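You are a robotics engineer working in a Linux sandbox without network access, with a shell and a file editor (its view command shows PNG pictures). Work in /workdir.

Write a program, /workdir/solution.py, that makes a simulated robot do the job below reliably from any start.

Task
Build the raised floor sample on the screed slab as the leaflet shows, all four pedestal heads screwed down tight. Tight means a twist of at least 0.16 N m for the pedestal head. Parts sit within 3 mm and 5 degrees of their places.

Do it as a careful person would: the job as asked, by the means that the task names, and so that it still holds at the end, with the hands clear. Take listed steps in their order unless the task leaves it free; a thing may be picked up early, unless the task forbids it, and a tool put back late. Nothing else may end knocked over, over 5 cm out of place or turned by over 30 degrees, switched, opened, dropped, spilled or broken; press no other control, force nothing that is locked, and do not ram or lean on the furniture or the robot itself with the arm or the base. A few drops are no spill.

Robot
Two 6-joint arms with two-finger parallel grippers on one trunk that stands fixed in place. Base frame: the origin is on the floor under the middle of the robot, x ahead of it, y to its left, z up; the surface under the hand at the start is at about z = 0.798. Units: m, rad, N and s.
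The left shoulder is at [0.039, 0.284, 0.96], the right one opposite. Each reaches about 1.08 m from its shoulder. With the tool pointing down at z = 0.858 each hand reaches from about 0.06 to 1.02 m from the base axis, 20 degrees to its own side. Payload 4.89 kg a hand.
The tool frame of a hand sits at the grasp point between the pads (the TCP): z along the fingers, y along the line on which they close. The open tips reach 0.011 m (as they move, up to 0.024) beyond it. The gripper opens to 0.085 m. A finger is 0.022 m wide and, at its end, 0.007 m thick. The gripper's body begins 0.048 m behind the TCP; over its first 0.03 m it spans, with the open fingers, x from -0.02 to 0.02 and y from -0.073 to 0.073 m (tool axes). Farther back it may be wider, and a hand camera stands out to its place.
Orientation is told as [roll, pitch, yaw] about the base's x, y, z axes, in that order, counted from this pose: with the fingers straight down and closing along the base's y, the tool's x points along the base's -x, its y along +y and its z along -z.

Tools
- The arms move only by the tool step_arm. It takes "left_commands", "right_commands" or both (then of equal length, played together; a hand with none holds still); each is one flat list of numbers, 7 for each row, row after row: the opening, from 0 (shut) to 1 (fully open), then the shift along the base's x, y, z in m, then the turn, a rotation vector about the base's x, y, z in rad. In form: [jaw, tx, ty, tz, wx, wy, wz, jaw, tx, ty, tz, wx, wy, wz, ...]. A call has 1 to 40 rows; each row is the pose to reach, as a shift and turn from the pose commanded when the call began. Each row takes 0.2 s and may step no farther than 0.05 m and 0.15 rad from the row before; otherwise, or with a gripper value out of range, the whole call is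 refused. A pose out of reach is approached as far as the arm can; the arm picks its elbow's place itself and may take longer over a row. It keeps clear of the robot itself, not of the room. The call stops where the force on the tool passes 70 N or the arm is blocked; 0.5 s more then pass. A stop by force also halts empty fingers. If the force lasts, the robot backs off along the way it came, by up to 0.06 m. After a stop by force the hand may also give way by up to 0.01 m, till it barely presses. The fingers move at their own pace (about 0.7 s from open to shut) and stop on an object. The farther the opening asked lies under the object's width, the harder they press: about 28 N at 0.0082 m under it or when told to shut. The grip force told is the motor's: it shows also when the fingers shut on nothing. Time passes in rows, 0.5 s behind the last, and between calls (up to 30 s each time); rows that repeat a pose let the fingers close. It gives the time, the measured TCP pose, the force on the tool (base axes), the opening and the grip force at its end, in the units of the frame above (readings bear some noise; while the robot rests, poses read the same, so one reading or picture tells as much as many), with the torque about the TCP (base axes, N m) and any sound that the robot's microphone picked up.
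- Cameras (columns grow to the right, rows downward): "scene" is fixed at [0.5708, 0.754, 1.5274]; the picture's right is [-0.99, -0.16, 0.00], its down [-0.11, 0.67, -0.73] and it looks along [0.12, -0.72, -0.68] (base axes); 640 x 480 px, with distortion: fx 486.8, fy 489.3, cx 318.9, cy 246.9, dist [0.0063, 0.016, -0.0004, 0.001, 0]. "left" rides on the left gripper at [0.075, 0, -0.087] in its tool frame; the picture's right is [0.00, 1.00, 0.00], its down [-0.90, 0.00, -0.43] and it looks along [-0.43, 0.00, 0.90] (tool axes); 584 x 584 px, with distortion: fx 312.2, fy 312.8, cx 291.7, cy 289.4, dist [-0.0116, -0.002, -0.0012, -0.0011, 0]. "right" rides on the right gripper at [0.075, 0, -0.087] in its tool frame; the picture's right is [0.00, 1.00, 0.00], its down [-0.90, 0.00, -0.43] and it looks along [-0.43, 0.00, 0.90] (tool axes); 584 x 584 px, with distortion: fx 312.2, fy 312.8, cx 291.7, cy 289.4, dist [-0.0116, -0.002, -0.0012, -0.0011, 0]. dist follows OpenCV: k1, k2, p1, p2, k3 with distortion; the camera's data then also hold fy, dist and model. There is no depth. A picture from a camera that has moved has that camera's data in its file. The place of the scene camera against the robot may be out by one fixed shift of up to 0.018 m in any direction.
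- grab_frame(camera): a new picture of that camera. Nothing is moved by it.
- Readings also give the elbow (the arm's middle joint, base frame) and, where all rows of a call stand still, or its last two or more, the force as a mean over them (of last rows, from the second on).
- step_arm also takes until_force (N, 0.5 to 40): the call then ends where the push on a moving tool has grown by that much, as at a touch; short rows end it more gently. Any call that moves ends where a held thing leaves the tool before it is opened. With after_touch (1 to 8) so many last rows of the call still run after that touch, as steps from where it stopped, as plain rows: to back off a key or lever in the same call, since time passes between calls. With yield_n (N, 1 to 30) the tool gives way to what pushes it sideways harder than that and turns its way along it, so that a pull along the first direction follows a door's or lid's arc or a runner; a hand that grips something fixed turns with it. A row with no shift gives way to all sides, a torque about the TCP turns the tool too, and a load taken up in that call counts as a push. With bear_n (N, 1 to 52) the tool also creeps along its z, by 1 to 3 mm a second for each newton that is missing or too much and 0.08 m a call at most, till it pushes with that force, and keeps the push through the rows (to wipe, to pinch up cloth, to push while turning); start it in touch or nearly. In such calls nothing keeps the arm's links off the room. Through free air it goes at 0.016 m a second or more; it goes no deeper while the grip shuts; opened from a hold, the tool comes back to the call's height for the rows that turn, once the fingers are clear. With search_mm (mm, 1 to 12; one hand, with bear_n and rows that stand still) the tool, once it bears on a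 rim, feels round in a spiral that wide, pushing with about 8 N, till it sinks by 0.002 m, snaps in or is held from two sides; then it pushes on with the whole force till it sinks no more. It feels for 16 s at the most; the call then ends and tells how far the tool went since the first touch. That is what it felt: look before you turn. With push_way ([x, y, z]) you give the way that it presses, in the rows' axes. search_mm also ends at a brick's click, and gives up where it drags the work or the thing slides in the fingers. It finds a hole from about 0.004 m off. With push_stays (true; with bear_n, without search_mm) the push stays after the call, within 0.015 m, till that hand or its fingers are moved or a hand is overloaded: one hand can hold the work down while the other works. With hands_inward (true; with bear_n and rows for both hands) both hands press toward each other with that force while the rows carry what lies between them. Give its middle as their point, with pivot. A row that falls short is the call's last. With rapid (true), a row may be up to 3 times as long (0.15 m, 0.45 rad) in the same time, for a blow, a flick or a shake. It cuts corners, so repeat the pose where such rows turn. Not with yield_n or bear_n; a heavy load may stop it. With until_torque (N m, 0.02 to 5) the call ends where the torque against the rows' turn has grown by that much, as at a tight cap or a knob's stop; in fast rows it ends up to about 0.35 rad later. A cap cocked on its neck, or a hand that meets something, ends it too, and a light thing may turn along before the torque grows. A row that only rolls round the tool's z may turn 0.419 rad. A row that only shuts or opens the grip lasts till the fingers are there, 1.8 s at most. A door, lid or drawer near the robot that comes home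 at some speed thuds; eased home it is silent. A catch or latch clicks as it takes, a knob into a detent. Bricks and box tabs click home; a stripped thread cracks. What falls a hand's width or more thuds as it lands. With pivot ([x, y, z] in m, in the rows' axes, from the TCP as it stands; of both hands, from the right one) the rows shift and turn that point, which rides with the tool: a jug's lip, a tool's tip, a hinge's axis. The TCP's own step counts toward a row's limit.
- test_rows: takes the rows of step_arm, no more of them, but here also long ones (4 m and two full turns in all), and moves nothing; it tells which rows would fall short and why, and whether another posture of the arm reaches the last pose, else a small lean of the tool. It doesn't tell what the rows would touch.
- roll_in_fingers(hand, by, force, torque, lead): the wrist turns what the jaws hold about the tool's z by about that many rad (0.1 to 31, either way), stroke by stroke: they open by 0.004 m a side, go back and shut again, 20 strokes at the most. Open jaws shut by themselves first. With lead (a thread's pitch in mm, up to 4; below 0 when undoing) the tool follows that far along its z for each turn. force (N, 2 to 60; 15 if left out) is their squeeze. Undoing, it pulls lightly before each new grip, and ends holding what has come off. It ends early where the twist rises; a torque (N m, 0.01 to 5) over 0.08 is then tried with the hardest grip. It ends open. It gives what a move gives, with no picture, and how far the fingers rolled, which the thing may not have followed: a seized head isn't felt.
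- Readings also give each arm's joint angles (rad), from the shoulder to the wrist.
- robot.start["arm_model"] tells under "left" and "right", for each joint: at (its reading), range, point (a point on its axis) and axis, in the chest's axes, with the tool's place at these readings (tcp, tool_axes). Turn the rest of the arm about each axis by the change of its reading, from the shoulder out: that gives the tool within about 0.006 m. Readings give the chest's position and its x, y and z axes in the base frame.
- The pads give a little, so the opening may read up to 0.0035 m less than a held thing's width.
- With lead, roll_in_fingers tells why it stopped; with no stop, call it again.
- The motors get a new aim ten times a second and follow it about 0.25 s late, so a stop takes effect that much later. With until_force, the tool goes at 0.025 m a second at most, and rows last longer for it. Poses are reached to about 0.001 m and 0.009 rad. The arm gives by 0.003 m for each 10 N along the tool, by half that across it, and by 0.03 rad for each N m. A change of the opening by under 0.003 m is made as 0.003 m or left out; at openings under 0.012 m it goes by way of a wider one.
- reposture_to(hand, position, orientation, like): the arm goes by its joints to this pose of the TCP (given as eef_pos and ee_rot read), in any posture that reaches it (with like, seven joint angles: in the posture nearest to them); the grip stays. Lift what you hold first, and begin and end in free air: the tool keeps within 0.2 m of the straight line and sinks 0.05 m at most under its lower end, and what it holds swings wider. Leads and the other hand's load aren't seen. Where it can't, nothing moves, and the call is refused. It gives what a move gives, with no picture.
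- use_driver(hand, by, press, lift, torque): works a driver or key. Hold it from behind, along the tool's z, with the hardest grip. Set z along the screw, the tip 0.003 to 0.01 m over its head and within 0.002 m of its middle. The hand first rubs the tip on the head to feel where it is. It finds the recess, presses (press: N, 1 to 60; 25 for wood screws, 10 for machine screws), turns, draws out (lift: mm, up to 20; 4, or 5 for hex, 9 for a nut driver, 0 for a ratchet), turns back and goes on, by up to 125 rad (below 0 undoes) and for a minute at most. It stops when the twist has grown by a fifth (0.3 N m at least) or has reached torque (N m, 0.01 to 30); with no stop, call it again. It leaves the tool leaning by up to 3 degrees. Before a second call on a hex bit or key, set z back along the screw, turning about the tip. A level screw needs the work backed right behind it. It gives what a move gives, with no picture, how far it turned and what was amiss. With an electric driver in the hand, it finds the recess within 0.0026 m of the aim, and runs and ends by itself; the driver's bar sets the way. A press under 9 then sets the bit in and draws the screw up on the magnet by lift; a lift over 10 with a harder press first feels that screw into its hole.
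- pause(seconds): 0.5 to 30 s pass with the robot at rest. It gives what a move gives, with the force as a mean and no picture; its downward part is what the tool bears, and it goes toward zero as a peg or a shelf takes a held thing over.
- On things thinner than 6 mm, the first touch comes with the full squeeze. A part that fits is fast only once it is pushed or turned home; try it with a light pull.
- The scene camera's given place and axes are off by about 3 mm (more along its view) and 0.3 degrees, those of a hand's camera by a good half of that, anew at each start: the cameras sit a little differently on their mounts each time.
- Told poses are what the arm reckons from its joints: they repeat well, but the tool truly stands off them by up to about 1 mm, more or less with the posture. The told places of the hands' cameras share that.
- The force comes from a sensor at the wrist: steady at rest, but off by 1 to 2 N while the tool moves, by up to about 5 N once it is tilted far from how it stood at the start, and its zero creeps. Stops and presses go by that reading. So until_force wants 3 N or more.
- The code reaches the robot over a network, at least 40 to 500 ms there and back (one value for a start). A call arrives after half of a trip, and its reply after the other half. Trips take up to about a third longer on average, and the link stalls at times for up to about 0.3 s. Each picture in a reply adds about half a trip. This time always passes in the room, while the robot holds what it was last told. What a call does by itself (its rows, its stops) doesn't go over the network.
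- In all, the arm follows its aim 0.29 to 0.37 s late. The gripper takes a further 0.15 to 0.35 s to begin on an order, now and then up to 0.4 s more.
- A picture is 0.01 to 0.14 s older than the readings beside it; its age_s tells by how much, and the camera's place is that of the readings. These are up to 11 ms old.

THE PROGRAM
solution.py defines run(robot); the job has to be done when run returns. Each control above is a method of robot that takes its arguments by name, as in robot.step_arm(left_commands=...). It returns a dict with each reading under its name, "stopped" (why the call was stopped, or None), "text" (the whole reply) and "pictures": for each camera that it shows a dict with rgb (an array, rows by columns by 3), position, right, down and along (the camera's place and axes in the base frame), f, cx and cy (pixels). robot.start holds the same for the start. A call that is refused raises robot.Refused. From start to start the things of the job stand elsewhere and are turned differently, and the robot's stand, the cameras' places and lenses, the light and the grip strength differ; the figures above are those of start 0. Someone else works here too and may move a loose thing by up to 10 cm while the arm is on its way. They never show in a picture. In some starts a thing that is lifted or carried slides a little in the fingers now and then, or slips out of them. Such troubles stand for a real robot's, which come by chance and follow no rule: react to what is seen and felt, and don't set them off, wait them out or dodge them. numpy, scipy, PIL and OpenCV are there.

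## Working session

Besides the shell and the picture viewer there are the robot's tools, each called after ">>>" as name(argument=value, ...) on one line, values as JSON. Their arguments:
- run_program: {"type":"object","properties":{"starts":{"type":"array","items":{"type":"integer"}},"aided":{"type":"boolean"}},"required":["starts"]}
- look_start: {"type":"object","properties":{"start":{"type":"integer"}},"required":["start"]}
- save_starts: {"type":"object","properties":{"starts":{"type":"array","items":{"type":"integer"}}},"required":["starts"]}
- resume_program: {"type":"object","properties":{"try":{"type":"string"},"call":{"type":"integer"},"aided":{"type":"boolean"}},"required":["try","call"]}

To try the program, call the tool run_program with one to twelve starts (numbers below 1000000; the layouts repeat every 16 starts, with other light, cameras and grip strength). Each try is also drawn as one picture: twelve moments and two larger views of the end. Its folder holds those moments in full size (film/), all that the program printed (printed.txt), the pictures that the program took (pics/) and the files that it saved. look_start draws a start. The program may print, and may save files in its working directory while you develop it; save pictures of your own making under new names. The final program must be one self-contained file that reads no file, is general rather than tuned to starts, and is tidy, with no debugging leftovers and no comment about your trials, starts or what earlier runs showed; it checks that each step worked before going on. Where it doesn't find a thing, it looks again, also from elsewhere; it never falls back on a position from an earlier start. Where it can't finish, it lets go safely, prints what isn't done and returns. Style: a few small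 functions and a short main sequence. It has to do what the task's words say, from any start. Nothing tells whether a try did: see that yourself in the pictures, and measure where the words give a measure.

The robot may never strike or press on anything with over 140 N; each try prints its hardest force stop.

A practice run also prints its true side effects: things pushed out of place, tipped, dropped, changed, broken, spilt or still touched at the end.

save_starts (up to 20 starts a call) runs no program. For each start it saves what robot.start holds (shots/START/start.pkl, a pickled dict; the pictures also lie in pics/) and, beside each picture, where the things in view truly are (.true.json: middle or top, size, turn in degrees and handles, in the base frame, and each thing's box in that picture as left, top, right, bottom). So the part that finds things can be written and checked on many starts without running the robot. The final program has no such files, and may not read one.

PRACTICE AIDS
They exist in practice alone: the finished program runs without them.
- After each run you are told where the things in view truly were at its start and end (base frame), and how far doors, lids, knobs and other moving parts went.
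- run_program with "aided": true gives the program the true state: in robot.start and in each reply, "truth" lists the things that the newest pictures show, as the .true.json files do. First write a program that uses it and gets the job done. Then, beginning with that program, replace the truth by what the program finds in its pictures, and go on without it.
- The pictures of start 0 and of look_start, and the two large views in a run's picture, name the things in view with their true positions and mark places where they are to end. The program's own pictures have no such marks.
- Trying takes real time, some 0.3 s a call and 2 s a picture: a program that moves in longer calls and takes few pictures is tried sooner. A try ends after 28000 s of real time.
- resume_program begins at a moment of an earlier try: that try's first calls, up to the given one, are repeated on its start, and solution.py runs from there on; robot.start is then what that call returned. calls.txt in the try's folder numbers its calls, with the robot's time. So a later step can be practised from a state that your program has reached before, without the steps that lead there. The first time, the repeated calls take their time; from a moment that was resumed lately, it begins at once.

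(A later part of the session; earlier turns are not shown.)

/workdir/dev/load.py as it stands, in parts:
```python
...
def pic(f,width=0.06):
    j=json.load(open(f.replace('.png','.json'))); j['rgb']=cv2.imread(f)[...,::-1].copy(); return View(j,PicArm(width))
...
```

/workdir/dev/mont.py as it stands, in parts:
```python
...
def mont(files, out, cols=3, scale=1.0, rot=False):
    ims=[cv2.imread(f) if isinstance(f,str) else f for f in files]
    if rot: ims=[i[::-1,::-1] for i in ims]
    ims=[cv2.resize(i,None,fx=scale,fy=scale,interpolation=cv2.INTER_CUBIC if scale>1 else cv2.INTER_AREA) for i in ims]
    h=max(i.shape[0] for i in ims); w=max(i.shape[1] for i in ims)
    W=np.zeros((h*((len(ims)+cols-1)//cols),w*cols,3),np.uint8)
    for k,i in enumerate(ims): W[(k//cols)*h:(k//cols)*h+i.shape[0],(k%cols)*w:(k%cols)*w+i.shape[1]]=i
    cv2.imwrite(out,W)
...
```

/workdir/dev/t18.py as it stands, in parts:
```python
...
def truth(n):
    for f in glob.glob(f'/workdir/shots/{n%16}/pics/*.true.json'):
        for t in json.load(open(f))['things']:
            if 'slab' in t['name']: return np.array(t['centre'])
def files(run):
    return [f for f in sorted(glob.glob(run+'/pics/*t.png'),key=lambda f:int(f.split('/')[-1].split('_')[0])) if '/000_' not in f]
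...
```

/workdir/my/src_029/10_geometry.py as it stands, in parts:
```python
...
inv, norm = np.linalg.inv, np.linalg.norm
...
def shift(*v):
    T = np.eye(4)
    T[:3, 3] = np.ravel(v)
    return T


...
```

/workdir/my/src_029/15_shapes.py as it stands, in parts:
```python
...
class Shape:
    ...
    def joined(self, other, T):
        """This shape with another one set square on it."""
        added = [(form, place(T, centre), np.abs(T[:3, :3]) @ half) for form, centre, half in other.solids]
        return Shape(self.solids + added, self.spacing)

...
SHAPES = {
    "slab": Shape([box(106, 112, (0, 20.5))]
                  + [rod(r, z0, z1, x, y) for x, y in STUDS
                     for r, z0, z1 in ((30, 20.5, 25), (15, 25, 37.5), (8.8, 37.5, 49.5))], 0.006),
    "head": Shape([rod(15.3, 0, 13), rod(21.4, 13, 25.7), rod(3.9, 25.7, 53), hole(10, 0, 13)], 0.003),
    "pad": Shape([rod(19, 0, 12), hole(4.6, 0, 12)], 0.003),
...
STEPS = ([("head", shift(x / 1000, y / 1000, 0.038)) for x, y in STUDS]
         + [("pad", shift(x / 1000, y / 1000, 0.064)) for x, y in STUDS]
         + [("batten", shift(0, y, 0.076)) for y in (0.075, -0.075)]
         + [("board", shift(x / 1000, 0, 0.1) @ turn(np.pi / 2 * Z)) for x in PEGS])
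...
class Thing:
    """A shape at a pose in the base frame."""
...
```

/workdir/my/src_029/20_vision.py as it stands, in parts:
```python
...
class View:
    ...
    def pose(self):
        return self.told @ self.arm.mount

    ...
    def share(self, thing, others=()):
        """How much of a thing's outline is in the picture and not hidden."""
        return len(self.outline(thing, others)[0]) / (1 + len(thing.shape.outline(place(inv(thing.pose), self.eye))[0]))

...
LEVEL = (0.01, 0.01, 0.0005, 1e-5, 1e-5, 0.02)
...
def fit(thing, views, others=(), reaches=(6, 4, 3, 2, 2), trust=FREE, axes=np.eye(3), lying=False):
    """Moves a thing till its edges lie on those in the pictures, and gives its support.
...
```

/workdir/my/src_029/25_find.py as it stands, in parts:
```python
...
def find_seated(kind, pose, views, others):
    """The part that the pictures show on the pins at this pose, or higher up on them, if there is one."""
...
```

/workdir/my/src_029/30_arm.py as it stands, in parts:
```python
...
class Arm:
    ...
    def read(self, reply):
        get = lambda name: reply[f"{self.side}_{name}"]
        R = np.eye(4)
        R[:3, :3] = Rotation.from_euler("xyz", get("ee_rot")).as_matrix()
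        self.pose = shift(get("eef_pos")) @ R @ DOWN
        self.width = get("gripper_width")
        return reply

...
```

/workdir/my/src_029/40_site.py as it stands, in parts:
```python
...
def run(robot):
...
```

>>> run_program(starts=[124,125,126,127,128,129])

```text
start 124: the program ran to its end; ended at 1142 s after 386 calls; force stops 0; side effects: none; picture: runs/030_start124/film.png
truly, at the start (base frame, m): rubber pad middle [0.517, -0.243, 0.813], turned 0.0 degrees; rubber pad middle [0.835, -0.065, 0.813], turned 165.0 degrees; rubber pad middle [0.871, -0.289, 0.81], turned -114.0 degrees; rubber pad middle [0.774, -0.199, 0.813], turned 144.0 degrees; pegged batten middle [0.652, -0.056, 0.826], turned -90.0 degrees; pegged batten middle [0.652, -0.112, 0.826], turned -90.0 degrees; drilled floorboard middle [0.503, 0.396, 0.814], turned -112.0 degrees; drilled floorboard middle [0.606, 0.352, 0.814], turned -90.0 degrees; drilled floorboard middle [0.675, 0.352, 0.814], turned -90.0 degrees; drilled floorboard middle [0.744, 0.352, 0.814], turned -90.0 degrees; drilled floorboard middle [0.813, 0.352, 0.814], turned -91.0 degrees; pedestal head middle [0.515, -0.18, 0.829], turned 77.0 degrees; pedestal head middle [0.815, 0.064, 0.829], turned 96.0 degrees; pedestal head middle [0.702, -0.176, 0.834], turned -90.0 degrees; pedestal head middle [0.844, -0.142, 0.829], turned -70.0 degrees; screed slab middle [0.652, 0.1, 0.832], turned -90.0 degrees
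truly, at the end (base frame, m): rubber pad middle [0.589, 0.176, 0.877], turned 175.0 degrees; rubber pad middle [0.587, 0.025, 0.877], turned -124.0 degrees; rubber pad middle [0.712, 0.024, 0.877], turned 138.0 degrees; pegged batten middle [0.653, 0.175, 0.903], turned -91.0 degrees; pegged batten middle [0.65, 0.025, 0.903], turned -91.0 degrees; drilled floorboard middle [0.735, 0.099, 0.915], turned -91.0 degrees; drilled floorboard middle [0.652, 0.1, 0.915], turned -91.0 degrees; drilled floorboard middle [0.693, 0.099, 0.915], turned -91.0 degrees; drilled floorboard middle [0.567, 0.1, 0.915], turned -91.0 degrees; drilled floorboard middle [0.61, 0.1, 0.915], turned -91.0 degrees; pedestal head middle [0.713, 0.024, 0.872], turned 131.0 degrees; pedestal head middle [0.587, 0.026, 0.872], turned -138.0 degrees; screed slab middle [0.651, 0.1, 0.832], turned -91.0 degrees; cream work board middle [0.692, 0.1, 0.802], turned -90.0 degrees
The floor sample is built.

start 125: the program ran to its end; ended at 1310 s after 419 calls; force stops 0; side effects: none; picture: runs/030_start125/film.png
truly, at the start (base frame, m): rubber pad middle [0.651, -0.328, 0.812], turned -20.0 degrees; rubber pad middle [0.831, -0.309, 0.813], turned -23.0 degrees; rubber pad middle [0.637, -0.117, 0.809], turned 135.0 degrees; rubber pad middle [0.778, -0.228, 0.813], turned -116.0 degrees; pegged batten middle [0.802, -0.106, 0.826], turned -90.0 degrees; pegged batten middle [0.802, -0.162, 0.826], turned -90.0 degrees; drilled floorboard middle [0.662, 0.327, 0.814], turned -72.0 degrees; drilled floorboard middle [0.756, 0.302, 0.814], turned -90.0 degrees; drilled floorboard middle [0.825, 0.302, 0.814], turned -90.0 degrees; drilled floorboard middle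 [0.894, 0.302, 0.814], turned -90.0 degrees; drilled floorboard middle [0.963, 0.302, 0.814], turned -91.0 degrees; pedestal head middle [0.663, -0.218, 0.829], turned -27.0 degrees; pedestal head middle [0.981, -0.131, 0.829], turned 15.0 degrees; pedestal head middle [0.948, -0.349, 0.82], turned -175.0 degrees; pedestal head middle [0.932, -0.263, 0.829], turned 100.0 degrees; screed slab middle [0.802, 0.05, 0.832], turned -90.0 degrees
truly, at the end (base frame, m): rubber pad middle [0.739, -0.025, 0.877], turned -15.0 degrees; rubber pad middle [0.738, 0.125, 0.877], turned -16.0 degrees; rubber pad middle [0.864, -0.024, 0.877], turned -114.0 degrees; pegged batten middle [0.802, 0.125, 0.903], turned -90.0 degrees; pegged batten middle [0.802, -0.025, 0.903], turned -90.0 degrees; drilled floorboard middle [0.886, 0.05, 0.915], turned -90.0 degrees; drilled floorboard middle [0.76, 0.05, 0.915], turned -90.0 degrees; drilled floorboard middle [0.802, 0.05, 0.915], turned -90.0 degrees; drilled floorboard middle [0.844, 0.05, 0.915], turned -90.0 degrees; drilled floorboard middle [0.718, 0.05, 0.915], turned -90.0 degrees; pedestal head middle [0.864, -0.025, 0.872], turned -176.0 degrees; pedestal head middle [0.738, -0.025, 0.872], turned -118.0 degrees; pedestal head middle [0.739, 0.125, 0.872], turned 144.0 degrees; screed slab middle [0.802, 0.05, 0.832], turned -90.0 degrees; cream work board middle [0.842, 0.05, 0.802], turned -90.0 degrees
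The floor sample is built.

start 126: the program ran to its end; ended at 1075 s after 354 calls; force stops 0; side effects: none; picture: runs/030_start126/film.png
truly, at the start (base frame, m): rubber pad middle [0.542, -0.186, 0.81], turned -33.0 degrees; rubber pad middle [0.737, -0.374, 0.813], turned 94.0 degrees; rubber pad middle [0.849, -0.386, 0.811], turned -19.0 degrees; rubber pad middle [0.864, -0.157, 0.813], turned -107.0 degrees; pegged batten middle [0.702, -0.156, 0.826], turned -90.0 degrees; pegged batten middle [0.702, -0.212, 0.826], turned -90.0 degrees; drilled floorboard middle [0.548, 0.26, 0.814], turned -73.0 degrees; drilled floorboard middle [0.656, 0.252, 0.814], turned -90.0 degrees; drilled floorboard middle [0.725, 0.252, 0.814], turned -90.0 degrees; drilled floorboard middle [0.794, 0.252, 0.814], turned -90.0 degrees; drilled floorboard middle [0.863, 0.252, 0.814], turned -91.0 degrees; pedestal head middle [0.486, -0.044, 0.823], turned 173.0 degrees; pedestal head middle [0.744, -0.295, 0.829], turned 47.0 degrees; pedestal head middle [0.599, -0.354, 0.829], turned -144.0 degrees; pedestal head middle [0.855, -0.093, 0.829], turned 87.0 degrees; screed slab middle [0.702, 0.0, 0.832], turned -90.0 degrees
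truly, at the end (base frame, m): rubber pad middle [0.639, 0.075, 0.877], turned 90.0 degrees; rubber pad middle [0.638, -0.076, 0.877], turned 0.0 degrees; rubber pad middle [0.764, -0.076, 0.877], turned -105.0 degrees; pegged batten middle [0.702, 0.074, 0.903], turned -90.0 degrees; pegged batten middle [0.701, -0.075, 0.903], turned -91.0 degrees; drilled floorboard middle [0.618, 0.0, 0.915], turned -90.0 degrees; drilled floorboard middle [0.702, -0.001, 0.915], turned -91.0 degrees; drilled floorboard middle [0.744, -0.001, 0.915], turned -90.0 degrees; drilled floorboard middle [0.785, -0.001, 0.915], turned -90.0 degrees; drilled floorboard middle [0.66, 0.0, 0.915], turned -90.0 degrees; pedestal head middle [0.764, -0.075, 0.872], turned -112.0 degrees; pedestal head middle [0.639, 0.075, 0.872], turned 58.0 degrees; pedestal head middle [0.638, -0.075, 0.872], turned 113.0 degrees; screed slab middle [0.701, 0.0, 0.832], turned -90.0 degrees; cream work board middle [0.742, 0.0, 0.802], turned -90.0 degrees
The floor sample is built.

start 127: the program ran to its end; ended at 1156 s after 382 calls; force stops 0; side effects: none; picture: runs/030_start127/film.png
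truly, at the start (base frame, m): rubber pad middle [0.801, -0.288, 0.813], turned -10.0 degrees; rubber pad middle [0.871, -0.269, 0.813], turned -119.0 degrees; rubber pad middle [0.738, -0.318, 0.813], turned -121.0 degrees; rubber pad middle [0.879, -0.06, 0.813], turned 76.0 degrees; pegged batten middle [0.652, -0.105, 0.826], turned 94.0 degrees; pegged batten middle [0.702, -0.162, 0.826], turned -90.0 degrees; drilled floorboard middle [0.587, 0.302, 0.814], turned -90.0 degrees; drilled floorboard middle [0.656, 0.302, 0.814], turned -90.0 degrees; drilled floorboard middle [0.725, 0.302, 0.814], turned -90.0 degrees; drilled floorboard middle [0.794, 0.302, 0.814], turned -90.0 degrees; drilled floorboard middle [0.863, 0.302, 0.814], turned -91.0 degrees; pedestal head middle [0.881, -0.366, 0.815], turned -93.0 degrees; pedestal head middle [0.677, -0.226, 0.834], turned -90.0 degrees; pedestal head middle [0.752, -0.226, 0.834], turned -90.0 degrees; pedestal head middle [0.863, -0.152, 0.829], turned -142.0 degrees; screed slab middle [0.702, 0.05, 0.832], turned -90.0 degrees
truly, at the end (base frame, m): rubber pad middle [0.764, -0.025, 0.877], turned -12.0 degrees; rubber pad middle [0.639, 0.126, 0.877], turned -120.0 degrees; rubber pad middle [0.638, -0.024, 0.877], turned 76.0 degrees; pegged batten middle [0.702, -0.024, 0.903], turned 90.0 degrees; pegged batten middle [0.703, 0.126, 0.903], turned -90.0 degrees; drilled floorboard middle [0.744, 0.05, 0.915], turned -90.0 degrees; drilled floorboard middle [0.702, 0.051, 0.915], turned -90.0 degrees; drilled floorboard middle [0.661, 0.05, 0.915], turned -91.0 degrees; drilled floorboard middle [0.619, 0.051, 0.915], turned -90.0 degrees; drilled floorboard middle [0.786, 0.05, 0.915], turned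 -90.0 degrees; pedestal head middle [0.638, -0.024, 0.872], turned 79.0 degrees; pedestal head middle [0.764, -0.025, 0.872], turned -77.0 degrees; pedestal head middle [0.639, 0.126, 0.872], turned 16.0 degrees; screed slab middle [0.702, 0.05, 0.832], turned -90.0 degrees; cream work board middle [0.742, 0.05, 0.802], turned -90.0 degrees
The floor sample is built.

start 128: the program ran to its end; ended at 1190 s after 368 calls; force stops 0; side effects: none; picture: runs/030_start128/film.png
truly, at the start (base frame, m): rubber pad middle [0.812, -0.313, 0.813], turned 10.0 degrees; rubber pad middle [0.741, -0.29, 0.813], turned -57.0 degrees; rubber pad middle [0.966, -0.219, 0.813], turned -73.0 degrees; rubber pad middle [0.924, -0.118, 0.813], turned 140.0 degrees; pegged batten middle [0.698, -0.109, 0.826], turned 86.0 degrees; pegged batten middle [0.752, -0.162, 0.826], turned -90.0 degrees; drilled floorboard middle [0.588, 0.306, 0.812], turned 102.0 degrees; drilled floorboard middle [0.749, 0.296, 0.814], turned -109.0 degrees; drilled floorboard middle [0.931, 0.069, 0.814], turned -85.0 degrees; drilled floorboard middle [0.844, 0.302, 0.814], turned -90.0 degrees; drilled floorboard middle [0.913, 0.302, 0.814], turned -91.0 degrees; pedestal head middle [0.618, -0.259, 0.829], turned 41.0 degrees; pedestal head middle [0.752, -0.222, 0.829], turned 168.0 degrees; pedestal head middle [0.824, -0.235, 0.829], turned 28.0 degrees; pedestal head middle [0.901, -0.307, 0.829], turned -20.0 degrees; screed slab middle [0.752, 0.05, 0.832], turned -90.0 degrees
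truly, at the end (base frame, m): rubber pad middle [0.815, -0.025, 0.877], turned 10.0 degrees; rubber pad middle [0.814, 0.124, 0.877], turned -54.0 degrees; rubber pad middle [0.69, 0.125, 0.877], turned -73.0 degrees; rubber pad middle [0.689, -0.025, 0.877], turned 139.0 degrees; pegged batten middle [0.752, 0.125, 0.903], turned -90.0 degrees; pegged batten middle [0.752, -0.025, 0.903], turned -90.0 degrees; drilled floorboard middle [0.71, 0.05, 0.915], turned 90.0 degrees; drilled floorboard middle [0.836, 0.05, 0.915], turned -90.0 degrees; drilled floorboard middle [0.668, 0.05, 0.915], turned -90.0 degrees; drilled floorboard middle [0.794, 0.05, 0.915], turned -90.0 degrees; drilled floorboard middle [0.752, 0.05, 0.915], turned -90.0 degrees; pedestal head middle [0.815, -0.025, 0.872], turned 135.0 degrees; pedestal head middle [0.689, -0.025, 0.872], turned -161.0 degrees; pedestal head middle [0.689, 0.125, 0.872], turned 97.0 degrees; pedestal head middle [0.815, 0.125, 0.872], turned -45.0 degrees; screed slab middle [0.752, 0.05, 0.832], turned -90.0 degrees
The floor sample is built.

start 129: the program ran to its end; ended at 1098 s after 368 calls; force stops 0; side effects: none; picture: runs/030_start129/film.png
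truly, at the start (base frame, m): rubber pad middle [0.59, -0.258, 0.809], turned 111.0 degrees; rubber pad middle [0.765, -0.337, 0.811], turned 147.0 degrees; rubber pad middle [0.591, -0.163, 0.81], turned 32.0 degrees; rubber pad middle [0.843, -0.285, 0.813], turned -45.0 degrees; pegged batten middle [0.752, -0.106, 0.826], turned -90.0 degrees; pegged batten middle [0.752, -0.162, 0.826], turned -90.0 degrees; drilled floorboard middle [0.637, 0.302, 0.814], turned -90.0 degrees; drilled floorboard middle [0.706, 0.302, 0.814], turned -90.0 degrees; drilled floorboard middle [0.775, 0.302, 0.814], turned -90.0 degrees; drilled floorboard middle [0.844, 0.302, 0.814], turned -90.0 degrees; drilled floorboard middle [0.936, 0.369, 0.814], turned 101.0 degrees; pedestal head middle [0.704, -0.235, 0.829], turned 25.0 degrees; pedestal head middle [0.94, -0.194, 0.829], turned 129.0 degrees; pedestal head middle [0.962, -0.269, 0.829], turned -40.0 degrees; pedestal head middle [0.958, 0.051, 0.829], turned -102.0 degrees; screed slab middle [0.752, 0.05, 0.832], turned -90.0 degrees
truly, at the end (base frame, m): rubber pad middle [0.814, 0.125, 0.877], turned 122.0 degrees; rubber pad middle [0.689, -0.025, 0.877], turned 160.0 degrees; rubber pad middle [0.688, 0.124, 0.877], turned -43.0 degrees; pegged batten middle [0.751, -0.025, 0.903], turned -90.0 degrees; pegged batten middle [0.752, 0.125, 0.903], turned -90.0 degrees; drilled floorboard middle [0.668, 0.05, 0.915], turned -90.0 degrees; drilled floorboard middle [0.71, 0.05, 0.915], turned -90.0 degrees; drilled floorboard middle [0.751, 0.05, 0.915], turned -90.0 degrees; drilled floorboard middle [0.794, 0.05, 0.915], turned -90.0 degrees; drilled floorboard middle [0.836, 0.05, 0.915], turned 90.0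 degrees; pedestal head middle [0.689, -0.025, 0.872], turned -119.0 degrees; pedestal head middle [0.814, 0.125, 0.872], turned 102.0 degrees; pedestal head middle [0.688, 0.125, 0.872], turned -28.0 degrees; screed slab middle [0.751, 0.05, 0.832], turned -90.0 degrees
The floor sample is built.
```

>>> run_program(starts=[130,132,133,134,135,136])

```text
start 130: the program ran to its end; ended at 1154 s after 380 calls; force stops 0; side effects: none; picture: runs/031_start130/film.png
truly, at the start (base frame, m): rubber pad middle [0.633, -0.433, 0.812], turned -46.0 degrees; rubber pad middle [0.708, -0.415, 0.813], turned -73.0 degrees; rubber pad middle [0.942, -0.443, 0.809], turned -128.0 degrees; rubber pad middle [0.917, -0.199, 0.813], turned -94.0 degrees; pegged batten middle [0.752, -0.206, 0.826], turned -90.0 degrees; pegged batten middle [0.68, -0.257, 0.826], turned -94.0 degrees; drilled floorboard middle [0.623, 0.216, 0.814], turned 89.0 degrees; drilled floorboard middle [0.706, 0.202, 0.814], turned -90.0 degrees; drilled floorboard middle [0.775, 0.202, 0.814], turned -90.0 degrees; drilled floorboard middle [0.844, 0.202, 0.814], turned -90.0 degrees; drilled floorboard middle [0.913, 0.202, 0.814], turned -91.0 degrees; pedestal head middle [0.777, -0.401, 0.829], turned 93.0 degrees; pedestal head middle [0.619, -0.317, 0.829], turned -62.0 degrees; pedestal head middle [0.946, -0.367, 0.829], turned -53.0 degrees; pedestal head middle [0.863, -0.357, 0.829], turned -97.0 degrees; screed slab middle [0.752, -0.05, 0.832], turned -90.0 degrees
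truly, at the end (base frame, m): rubber pad middle [0.689, -0.125, 0.877], turned -32.0 degrees; rubber pad middle [0.815, 0.024, 0.877], turned -74.0 degrees; rubber pad middle [0.689, 0.025, 0.877], turned -108.0 degrees; pegged batten middle [0.752, 0.025, 0.903], turned -91.0 degrees; pegged batten middle [0.752, -0.125, 0.903], turned -90.0 degrees; drilled floorboard middle [0.836, -0.05, 0.915], turned 90.0 degrees; drilled floorboard middle [0.794, -0.05, 0.915], turned -90.0 degrees; drilled floorboard middle [0.711, -0.049, 0.915], turned -90.0 degrees; drilled floorboard middle [0.752, -0.049, 0.915], turned -90.0 degrees; drilled floorboard middle [0.668, -0.05, 0.915], turned -90.0 degrees; pedestal head middle [0.688, -0.125, 0.872], turned -69.0 degrees; pedestal head middle [0.815, 0.025, 0.872], turned -86.0 degrees; pedestal head middle [0.689, 0.025, 0.872], turned -132.0 degrees; screed slab middle [0.752, -0.05, 0.832], turned -90.0 degrees; cream work board middle [0.792, -0.05, 0.802], turned -90.0 degrees
The floor sample is built.

start 132: the program ran to its end; ended at 1075 s after 355 calls; force stops 0; side effects: none; picture: runs/031_start132/film.png
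truly, at the start (base frame, m): rubber pad middle [0.744, -0.351, 0.804], turned -86.0 degrees; rubber pad middle [0.848, -0.298, 0.813], turned 36.0 degrees; rubber pad middle [0.535, -0.348, 0.809], turned -25.0 degrees; rubber pad middle [0.78, -0.274, 0.813], turned -8.0 degrees; pegged batten middle [0.841, 0.021, 0.826], turned 171.0 degrees; pegged batten middle [0.652, -0.162, 0.826], turned -90.0 degrees; drilled floorboard middle [0.488, 0.0, 0.812], turned -77.0 degrees; drilled floorboard middle [0.606, 0.302, 0.814], turned -90.0 degrees; drilled floorboard middle [0.675, 0.302, 0.814], turned -90.0 degrees; drilled floorboard middle [0.744, 0.302, 0.814], turned -90.0 degrees; drilled floorboard middle [0.853, 0.391, 0.814], turned -122.0 degrees; pedestal head middle [0.501, -0.196, 0.829], turned 3.0 degrees; pedestal head middle [0.807, -0.183, 0.829], turned -58.0 degrees; pedestal head middle [0.702, -0.226, 0.834], turned -90.0 degrees; pedestal head middle [0.643, -0.317, 0.829], turned 140.0 degrees; screed slab middle [0.652, 0.05, 0.832], turned -90.0 degrees
truly, at the end (base frame, m): rubber pad middle [0.589, -0.026, 0.877], turned -79.0 degrees; rubber pad middle [0.589, 0.124, 0.877], turned -36.0 degrees; rubber pad middle [0.714, -0.025, 0.877], turned 0.0 degrees; pegged batten middle [0.652, -0.025, 0.903], turned 90.0 degrees; pegged batten middle [0.653, 0.125, 0.903], turned -90.0 degrees; drilled floorboard middle [0.569, 0.051, 0.915], turned -90.0 degrees; drilled floorboard middle [0.695, 0.05, 0.915], turned -90.0 degrees; drilled floorboard middle [0.653, 0.05, 0.915], turned -90.0 degrees; drilled floorboard middle [0.611, 0.051, 0.915], turned -90.0 degrees; drilled floorboard middle [0.737, 0.05, 0.915], turned -90.0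 degrees; pedestal head middle [0.715, -0.026, 0.872], turned 89.0 degrees; pedestal head middle [0.589, -0.025, 0.872], turned -116.0 degrees; pedestal head middle [0.589, 0.125, 0.872], turned -121.0 degrees; screed slab middle [0.652, 0.05, 0.832], turned -90.0 degrees; cream work board middle [0.692, 0.05, 0.802], turned -90.0 degrees
The floor sample is built.

start 133: the program ran to its end; ended at 1143 s after 365 calls; force stops 0; side effects: none; picture: runs/031_start133/film.png
truly, at the start (base frame, m): rubber pad middle [0.502, -0.349, 0.804], turned 176.0 degrees; rubber pad middle [0.719, -0.244, 0.813], turned 78.0 degrees; rubber pad middle [0.66, -0.323, 0.813], turned 6.0 degrees; rubber pad middle [0.774, 0.0, 0.813], turned -76.0 degrees; pegged batten middle [0.602, -0.106, 0.826], turned -90.0 degrees; pegged batten middle [0.602, -0.162, 0.826], turned -90.0 degrees; drilled floorboard middle [0.487, 0.302, 0.814], turned -90.0 degrees; drilled floorboard middle [0.557, 0.385, 0.814], turned -91.0 degrees; drilled floorboard middle [0.629, 0.353, 0.814], turned 83.0 degrees; drilled floorboard middle [0.694, 0.302, 0.814], turned -90.0 degrees; drilled floorboard middle [0.796, 0.364, 0.814], turned -100.0 degrees; pedestal head middle [0.452, 0.02, 0.829], turned -13.0 degrees; pedestal head middle [0.826, -0.238, 0.829], turned 68.0 degrees; pedestal head middle [0.764, -0.125, 0.829], turned -79.0 degrees; pedestal head middle [0.747, -0.343, 0.82], turned -70.0 degrees; screed slab middle [0.602, 0.05, 0.832], turned -90.0 degrees
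truly, at the end (base frame, m): rubber pad middle [0.539, -0.026, 0.877], turned 176.0 degrees; rubber pad middle [0.665, -0.025, 0.877], turned 0.0 degrees; pegged batten middle [0.602, 0.125, 0.903], turned -91.0 degrees; pegged batten middle [0.602, -0.025, 0.903], turned -90.0 degrees; drilled floorboard middle [0.602, 0.05, 0.915], turned -90.0 degrees; drilled floorboard middle [0.643, 0.049, 0.915], turned -90.0 degrees; drilled floorboard middle [0.518, 0.051, 0.915], turned 90.0 degrees; drilled floorboard middle [0.56, 0.051, 0.915], turned -90.0 degrees; drilled floorboard middle [0.686, 0.049, 0.915], turned -90.0 degrees; pedestal head middle [0.664, -0.025, 0.872], turned 119.0 degrees; pedestal head middle [0.538, -0.025, 0.872], turned -109.0 degrees; screed slab middle [0.601, 0.05, 0.832], turned -90.0 degrees; cream work board middle [0.642, 0.05, 0.802], turned -90.0 degrees
The floor sample is built.

start 134: the program ran to its end; ended at 1247 s after 436 calls; force stops 0; side effects: none; picture: runs/031_start134/film.png
truly, at the start (base frame, m): rubber pad middle [0.9, -0.386, 0.811], turned 178.0 degrees; rubber pad middle [0.872, -0.33, 0.813], turned 95.0 degrees; rubber pad middle [0.95, -0.128, 0.813], turned 61.0 degrees; rubber pad middle [0.926, -0.043, 0.813], turned -107.0 degrees; pegged batten middle [0.628, -0.336, 0.826], turned 92.0 degrees; pegged batten middle [0.752, -0.212, 0.826], turned -90.0 degrees; drilled floorboard middle [0.617, 0.281, 0.814], turned 72.0 degrees; drilled floorboard middle [0.706, 0.252, 0.814], turned -90.0 degrees; drilled floorboard middle [0.775, 0.252, 0.814], turned -90.0 degrees; drilled floorboard middle [0.844, 0.252, 0.814], turned -90.0 degrees; drilled floorboard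 middle [0.917, 0.119, 0.814], turned 85.0 degrees; pedestal head middle [0.973, -0.368, 0.829], turned -153.0 degrees; pedestal head middle [0.525, -0.14, 0.816], turned 96.0 degrees; pedestal head middle [0.49, -0.177, 0.82], turned -35.0 degrees; pedestal head middle [0.917, -0.271, 0.829], turned 47.0 degrees; screed slab middle [0.752, 0.0, 0.832], turned -90.0 degrees
truly, at the end (base frame, m): rubber pad middle [0.814, -0.075, 0.877], turned -167.0 degrees; rubber pad middle [0.688, -0.076, 0.877], turned -107.0 degrees; pegged batten middle [0.751, 0.074, 0.903], turned 90.0 degrees; pegged batten middle [0.751, -0.075, 0.903], turned -90.0 degrees; drilled floorboard middle [0.835, -0.001, 0.915], turned 90.0 degrees; drilled floorboard middle [0.709, 0.0, 0.915], turned -90.0 degrees; drilled floorboard middle [0.751, 0.0, 0.915], turned -90.0 degrees; drilled floorboard middle [0.793, -0.001, 0.915], turned -90.0 degrees; drilled floorboard middle [0.667, 0.0, 0.915], turned 90.0 degrees; pedestal head middle [0.814, -0.076, 0.872], turned -139.0 degrees; pedestal head middle [0.688, -0.075, 0.872], turned -156.0 degrees; pedestal head middle [0.688, 0.075, 0.872], turned -38.0 degrees; screed slab middle [0.751, 0.0, 0.832], turned -90.0 degrees
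Snag: the batten has slipped out
Snag: the board has slipped out
The floor sample is built.

start 135: the program ran to its end; ended at 1213 s after 403 calls; force stops 0; side effects: none; picture: runs/031_start135/film.png
truly, at the start (base frame, m): rubber pad middle [0.787, -0.207, 0.813], turned 112.0 degrees; rubber pad middle [0.685, -0.449, 0.804], turned 84.0 degrees; rubber pad middle [0.876, -0.201, 0.813], turned 83.0 degrees; rubber pad middle [1.022, -0.33, 0.813], turned -39.0 degrees; pegged batten middle [0.806, -0.322, 0.826], turned -78.0 degrees; pegged batten middle [0.802, -0.262, 0.826], turned -90.0 degrees; drilled floorboard middle [0.649, 0.238, 0.814], turned 105.0 degrees; drilled floorboard middle [0.756, 0.202, 0.814], turned -90.0 degrees; drilled floorboard middle [0.825, 0.202, 0.814], turned -90.0 degrees; drilled floorboard middle [0.894, 0.202, 0.814], turned -90.0 degrees; drilled floorboard middle [0.996, 0.122, 0.814], turned 90.0 degrees; pedestal head middle [0.653, -0.327, 0.829], turned -38.0 degrees; pedestal head middle [0.795, -0.416, 0.829], turned -107.0 degrees; pedestal head middle [0.938, -0.529, 0.824], turned 134.0 degrees; pedestal head middle [0.957, -0.292, 0.829], turned -174.0 degrees; screed slab middle [0.802, -0.05, 0.832], turned -90.0 degrees
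truly, at the end (base frame, m): rubber pad middle [0.739, 0.026, 0.877], turned 90.0 degrees; rubber pad middle [0.738, -0.124, 0.877], turned -36.0 degrees; pegged batten middle [0.802, 0.025, 0.903], turned -91.0 degrees; pegged batten middle [0.801, -0.125, 0.903], turned -90.0 degrees; drilled floorboard middle [0.844, -0.051, 0.915], turned 90.0 degrees; drilled floorboard middle [0.886, -0.05, 0.915], turned -90.0 degrees; drilled floorboard middle [0.76, -0.049, 0.915], turned -90.0 degrees; drilled floorboard middle [0.802, -0.05, 0.915], turned -90.0 degrees; drilled floorboard middle [0.718, -0.049, 0.915], turned 90.0 degrees; pedestal head middle [0.864, 0.025, 0.872], turned -25.0 degrees; pedestal head middle [0.738, 0.025, 0.872], turned -171.0 degrees; pedestal head middle [0.738, -0.125, 0.872], turned -117.0 degrees; screed slab middle [0.801, -0.05, 0.832], turned -90.0 degrees
The floor sample is built.

start 136: the program ran to its end; ended at 1197 s after 376 calls; force stops 0; side effects: none; picture: runs/031_start136/film.png
truly, at the start (base frame, m): rubber pad middle [0.497, -0.227, 0.813], turned 106.0 degrees; rubber pad middle [0.735, -0.194, 0.813], turned -10.0 degrees; rubber pad middle [0.818, -0.158, 0.813], turned -123.0 degrees; rubber pad middle [0.805, -0.036, 0.813], turned -5.0 degrees; pegged batten middle [0.602, -0.006, 0.826], turned -90.0 degrees; pegged batten middle [0.624, -0.061, 0.826], turned 89.0 degrees; drilled floorboard middle [0.469, 0.464, 0.814], turned 102.0 degrees; drilled floorboard middle [0.556, 0.402, 0.814], turned -90.0 degrees; drilled floorboard middle [0.614, 0.444, 0.814], turned 93.0 degrees; drilled floorboard middle [0.697, 0.454, 0.814], turned 95.0 degrees; drilled floorboard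 middle [0.782, 0.488, 0.814], turned 83.0 degrees; pedestal head middle [0.759, 0.059, 0.829], turned -124.0 degrees; pedestal head middle [0.577, -0.126, 0.834], turned -90.0 degrees; pedestal head middle [0.803, -0.327, 0.82], turned 86.0 degrees; pedestal head middle [0.75, 0.151, 0.829], turned -4.0 degrees; screed slab middle [0.602, 0.15, 0.832], turned -90.0 degrees
truly, at the end (base frame, m): rubber pad middle [0.664, 0.076, 0.877], turned 99.0 degrees; rubber pad middle [0.538, 0.076, 0.877], turned -9.0 degrees; pegged batten middle [0.602, 0.225, 0.903], turned -90.0 degrees; pegged batten middle [0.602, 0.076, 0.903], turned 90.0 degrees; drilled floorboard middle [0.602, 0.151, 0.915], turned 90.0 degrees; drilled floorboard middle [0.56, 0.151, 0.915], turned -90.0 degrees; drilled floorboard middle [0.518, 0.15, 0.915], turned 90.0 degrees; drilled floorboard middle [0.644, 0.151, 0.915], turned 90.0 degrees; drilled floorboard middle [0.686, 0.151, 0.915], turned 90.0 degrees; pedestal head middle [0.539, 0.075, 0.872], turned 108.0 degrees; pedestal head middle [0.665, 0.075, 0.872], turned -47.0 degrees; screed slab middle [0.602, 0.15, 0.832], turned -90.0 degrees; cream work board middle [0.642, 0.15, 0.802], turned -90.0 degrees
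The floor sample is built.
```

```bash
cd /workdir; cat > dev/t22.py <<'E'
exec(open('/workdir/dev/t18.py').read().split("def job")[0])
def job(run):
    fs=files(run); n=len(fs); tr=truth(int(run.split('start')[1]))
    if tr is None: tr=np.array({13:[.802,.05,0],15:[.702,.05,0]}[int(run.split('start')[1])%16])
    shape=SHAPES['slab']
    for kind,seat in STEPS[:4]: shape=shape.joined(SHAPES[kind],seat)
    best={}
    for f in fs[int(n*.5):]:
        v=pic(f,0.06); w=Thing('slab',shift(tr[0],tr[1],.807),shape)
        pads=[Thing('pad',w.pose@s) for _,s in STEPS[4:8]]
        if not any(v.share(p)>.8 for p in pads): continue
        fit(w,[v],pads,(8,6,4,2,2),LEVEL)
        for k,(_,s) in enumerate(STEPS[4:8]):
            p=Thing('pad',w.pose@s)
            if v.share(p,[w])>.6 and norm(p.middle-v.eye)<.26:
                q=find_seated('pad',p.pose,[v],[w])
                if q and q.merit>best.get(k,(0,))[0]: best[k]=(q.merit,1000*(q.middle-p.middle)[2],f)
    return run[14:],best
if __name__=='__main__':
    runs=sorted(glob.glob('/workdir/runs/03[01]_*'))
    with Pool(2) as p: R=p.map(job,runs,1)
    for r,b in R: print(r,[f'{b[k][0]:.2f}/{b[k][1]:+.1f}mm' if k in b else None for k in range(4)])
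    mont([b[3][2] for r,b in R],'/workdir/my/m1.png',4,0.55,True)
E
OMP_NUM_THREADS=1 python dev/t22.py
```

```text
030_start124 [None, None, None, None]
030_start125 [None, None, None, None]
030_start126 [None, None, None, None]
030_start127 [None, None, None, None]
030_start128 [None, None, None, None]
030_start129 [None, None, None, None]
031_start130 [None, None, None, None]
031_start132 [None, None, None, None]
031_start133 [None, None, None, None]
031_start134 [None, None, None, None]
031_start135 [None, None, None, None]
031_start136 [None, None, None, None]
Traceback (most recent call last):
  File "/workdir/dev/t22.py", line 23, in <module>
    mont([b[3][2] for r,b in R],'/workdir/my/m1.png',4,0.55,True)
          ~^^^
KeyError: 3
```

View /workdir/my/m1.png

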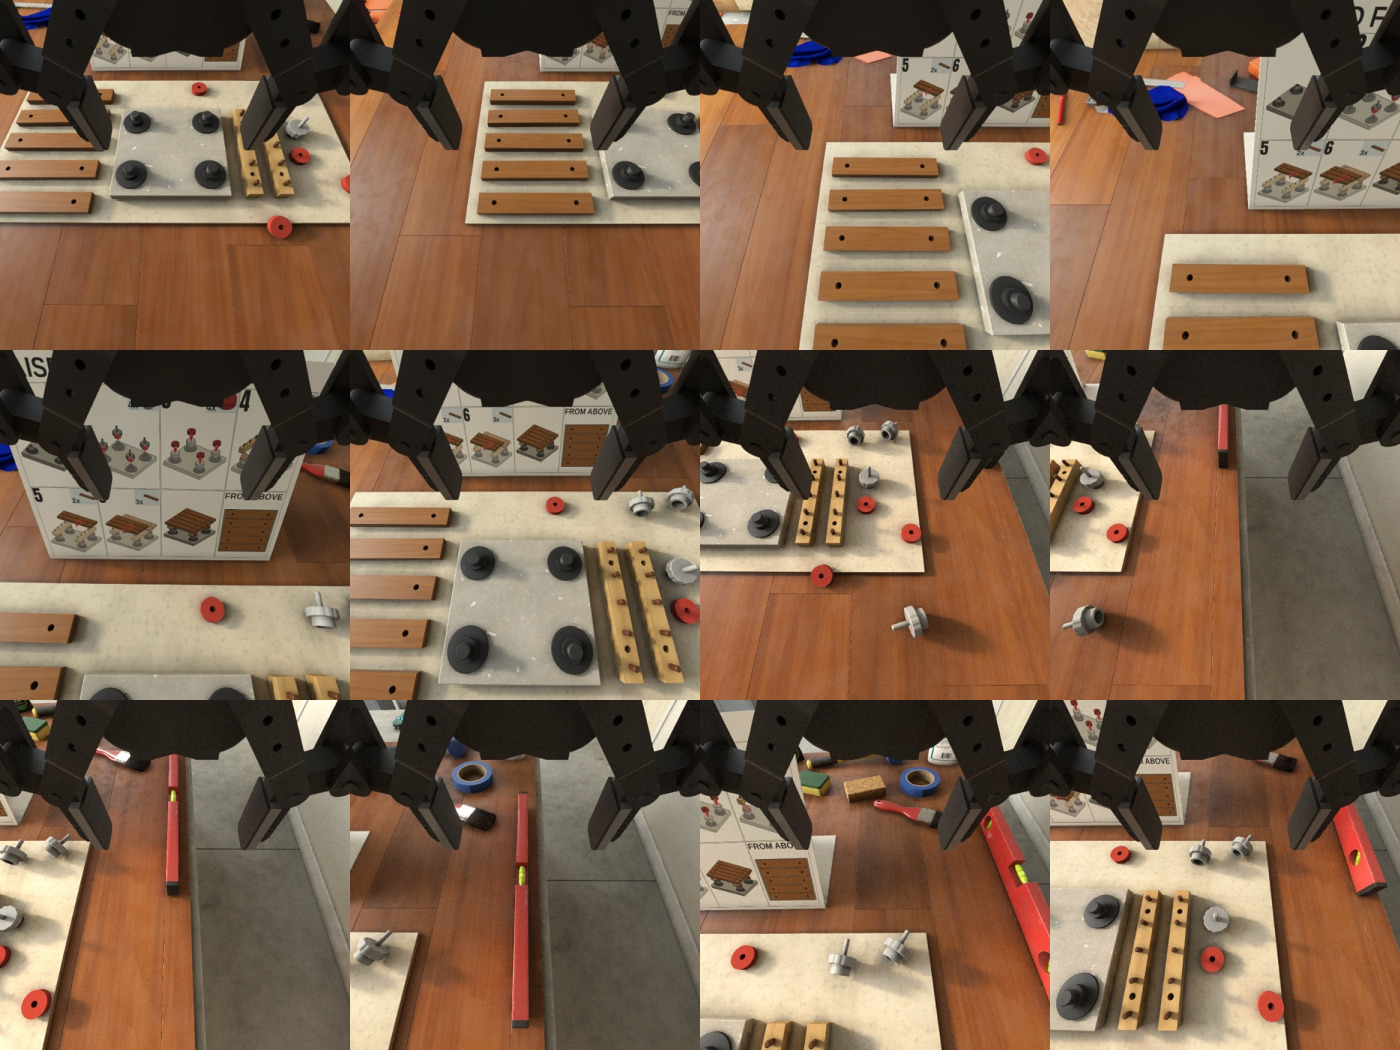

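```bash
cd /workdir; ls runs/030_start124/pics/*.png | wc -l; sed -i 's/v.share(p,\[w\])>.6 and/v.share(p)>.8 and/' dev/t22.py; OMP_NUM_THREADS=1 python dev/t22.py
```

```text
134
030_start124 ['0.89/-0.9mm', '0.86/-1.3mm', '0.90/-1.7mm', '0.92/-2.2mm']
030_start125 ['0.87/+2.1mm', '0.82/-1.1mm', '0.87/-2.5mm', '0.87/+0.3mm']
030_start126 ['0.87/-2.1mm', '0.87/-0.5mm', '0.88/-1.4mm', '0.78/+0.9mm']
030_start127 ['0.86/-1.3mm', '0.85/-0.8mm', '0.84/-0.6mm', '0.89/-1.4mm']
030_start128 ['0.83/-2.0mm', '0.85/-2.2mm', '0.81/-0.3mm', '0.92/-1.6mm']
030_start129 ['0.83/-0.4mm', '0.82/-0.1mm', '0.87/-2.0mm', '0.79/-1.4mm']
031_start130 ['0.88/-0.4mm', '0.82/-1.2mm', '0.82/+0.1mm', '0.75/+0.8mm']
031_start132 ['0.89/-1.2mm', '0.91/-1.7mm', '0.90/-1.9mm', '0.89/-2.2mm']
031_start133 ['0.76/-5.1mm', '0.86/-3.9mm', '0.91/-3.6mm', '0.91/-2.8mm']
031_start134 ['0.91/-0.2mm', '0.83/-0.6mm', '0.91/-1.1mm', '0.88/-1.8mm']
031_start135 ['0.84/-0.4mm', '0.91/-1.6mm', '0.80/+0.6mm', '0.83/-0.3mm']
031_start136 ['0.81/+0.2mm', '0.83/-2.1mm', '0.85/-0.9mm', '0.86/-1.1mm']
```

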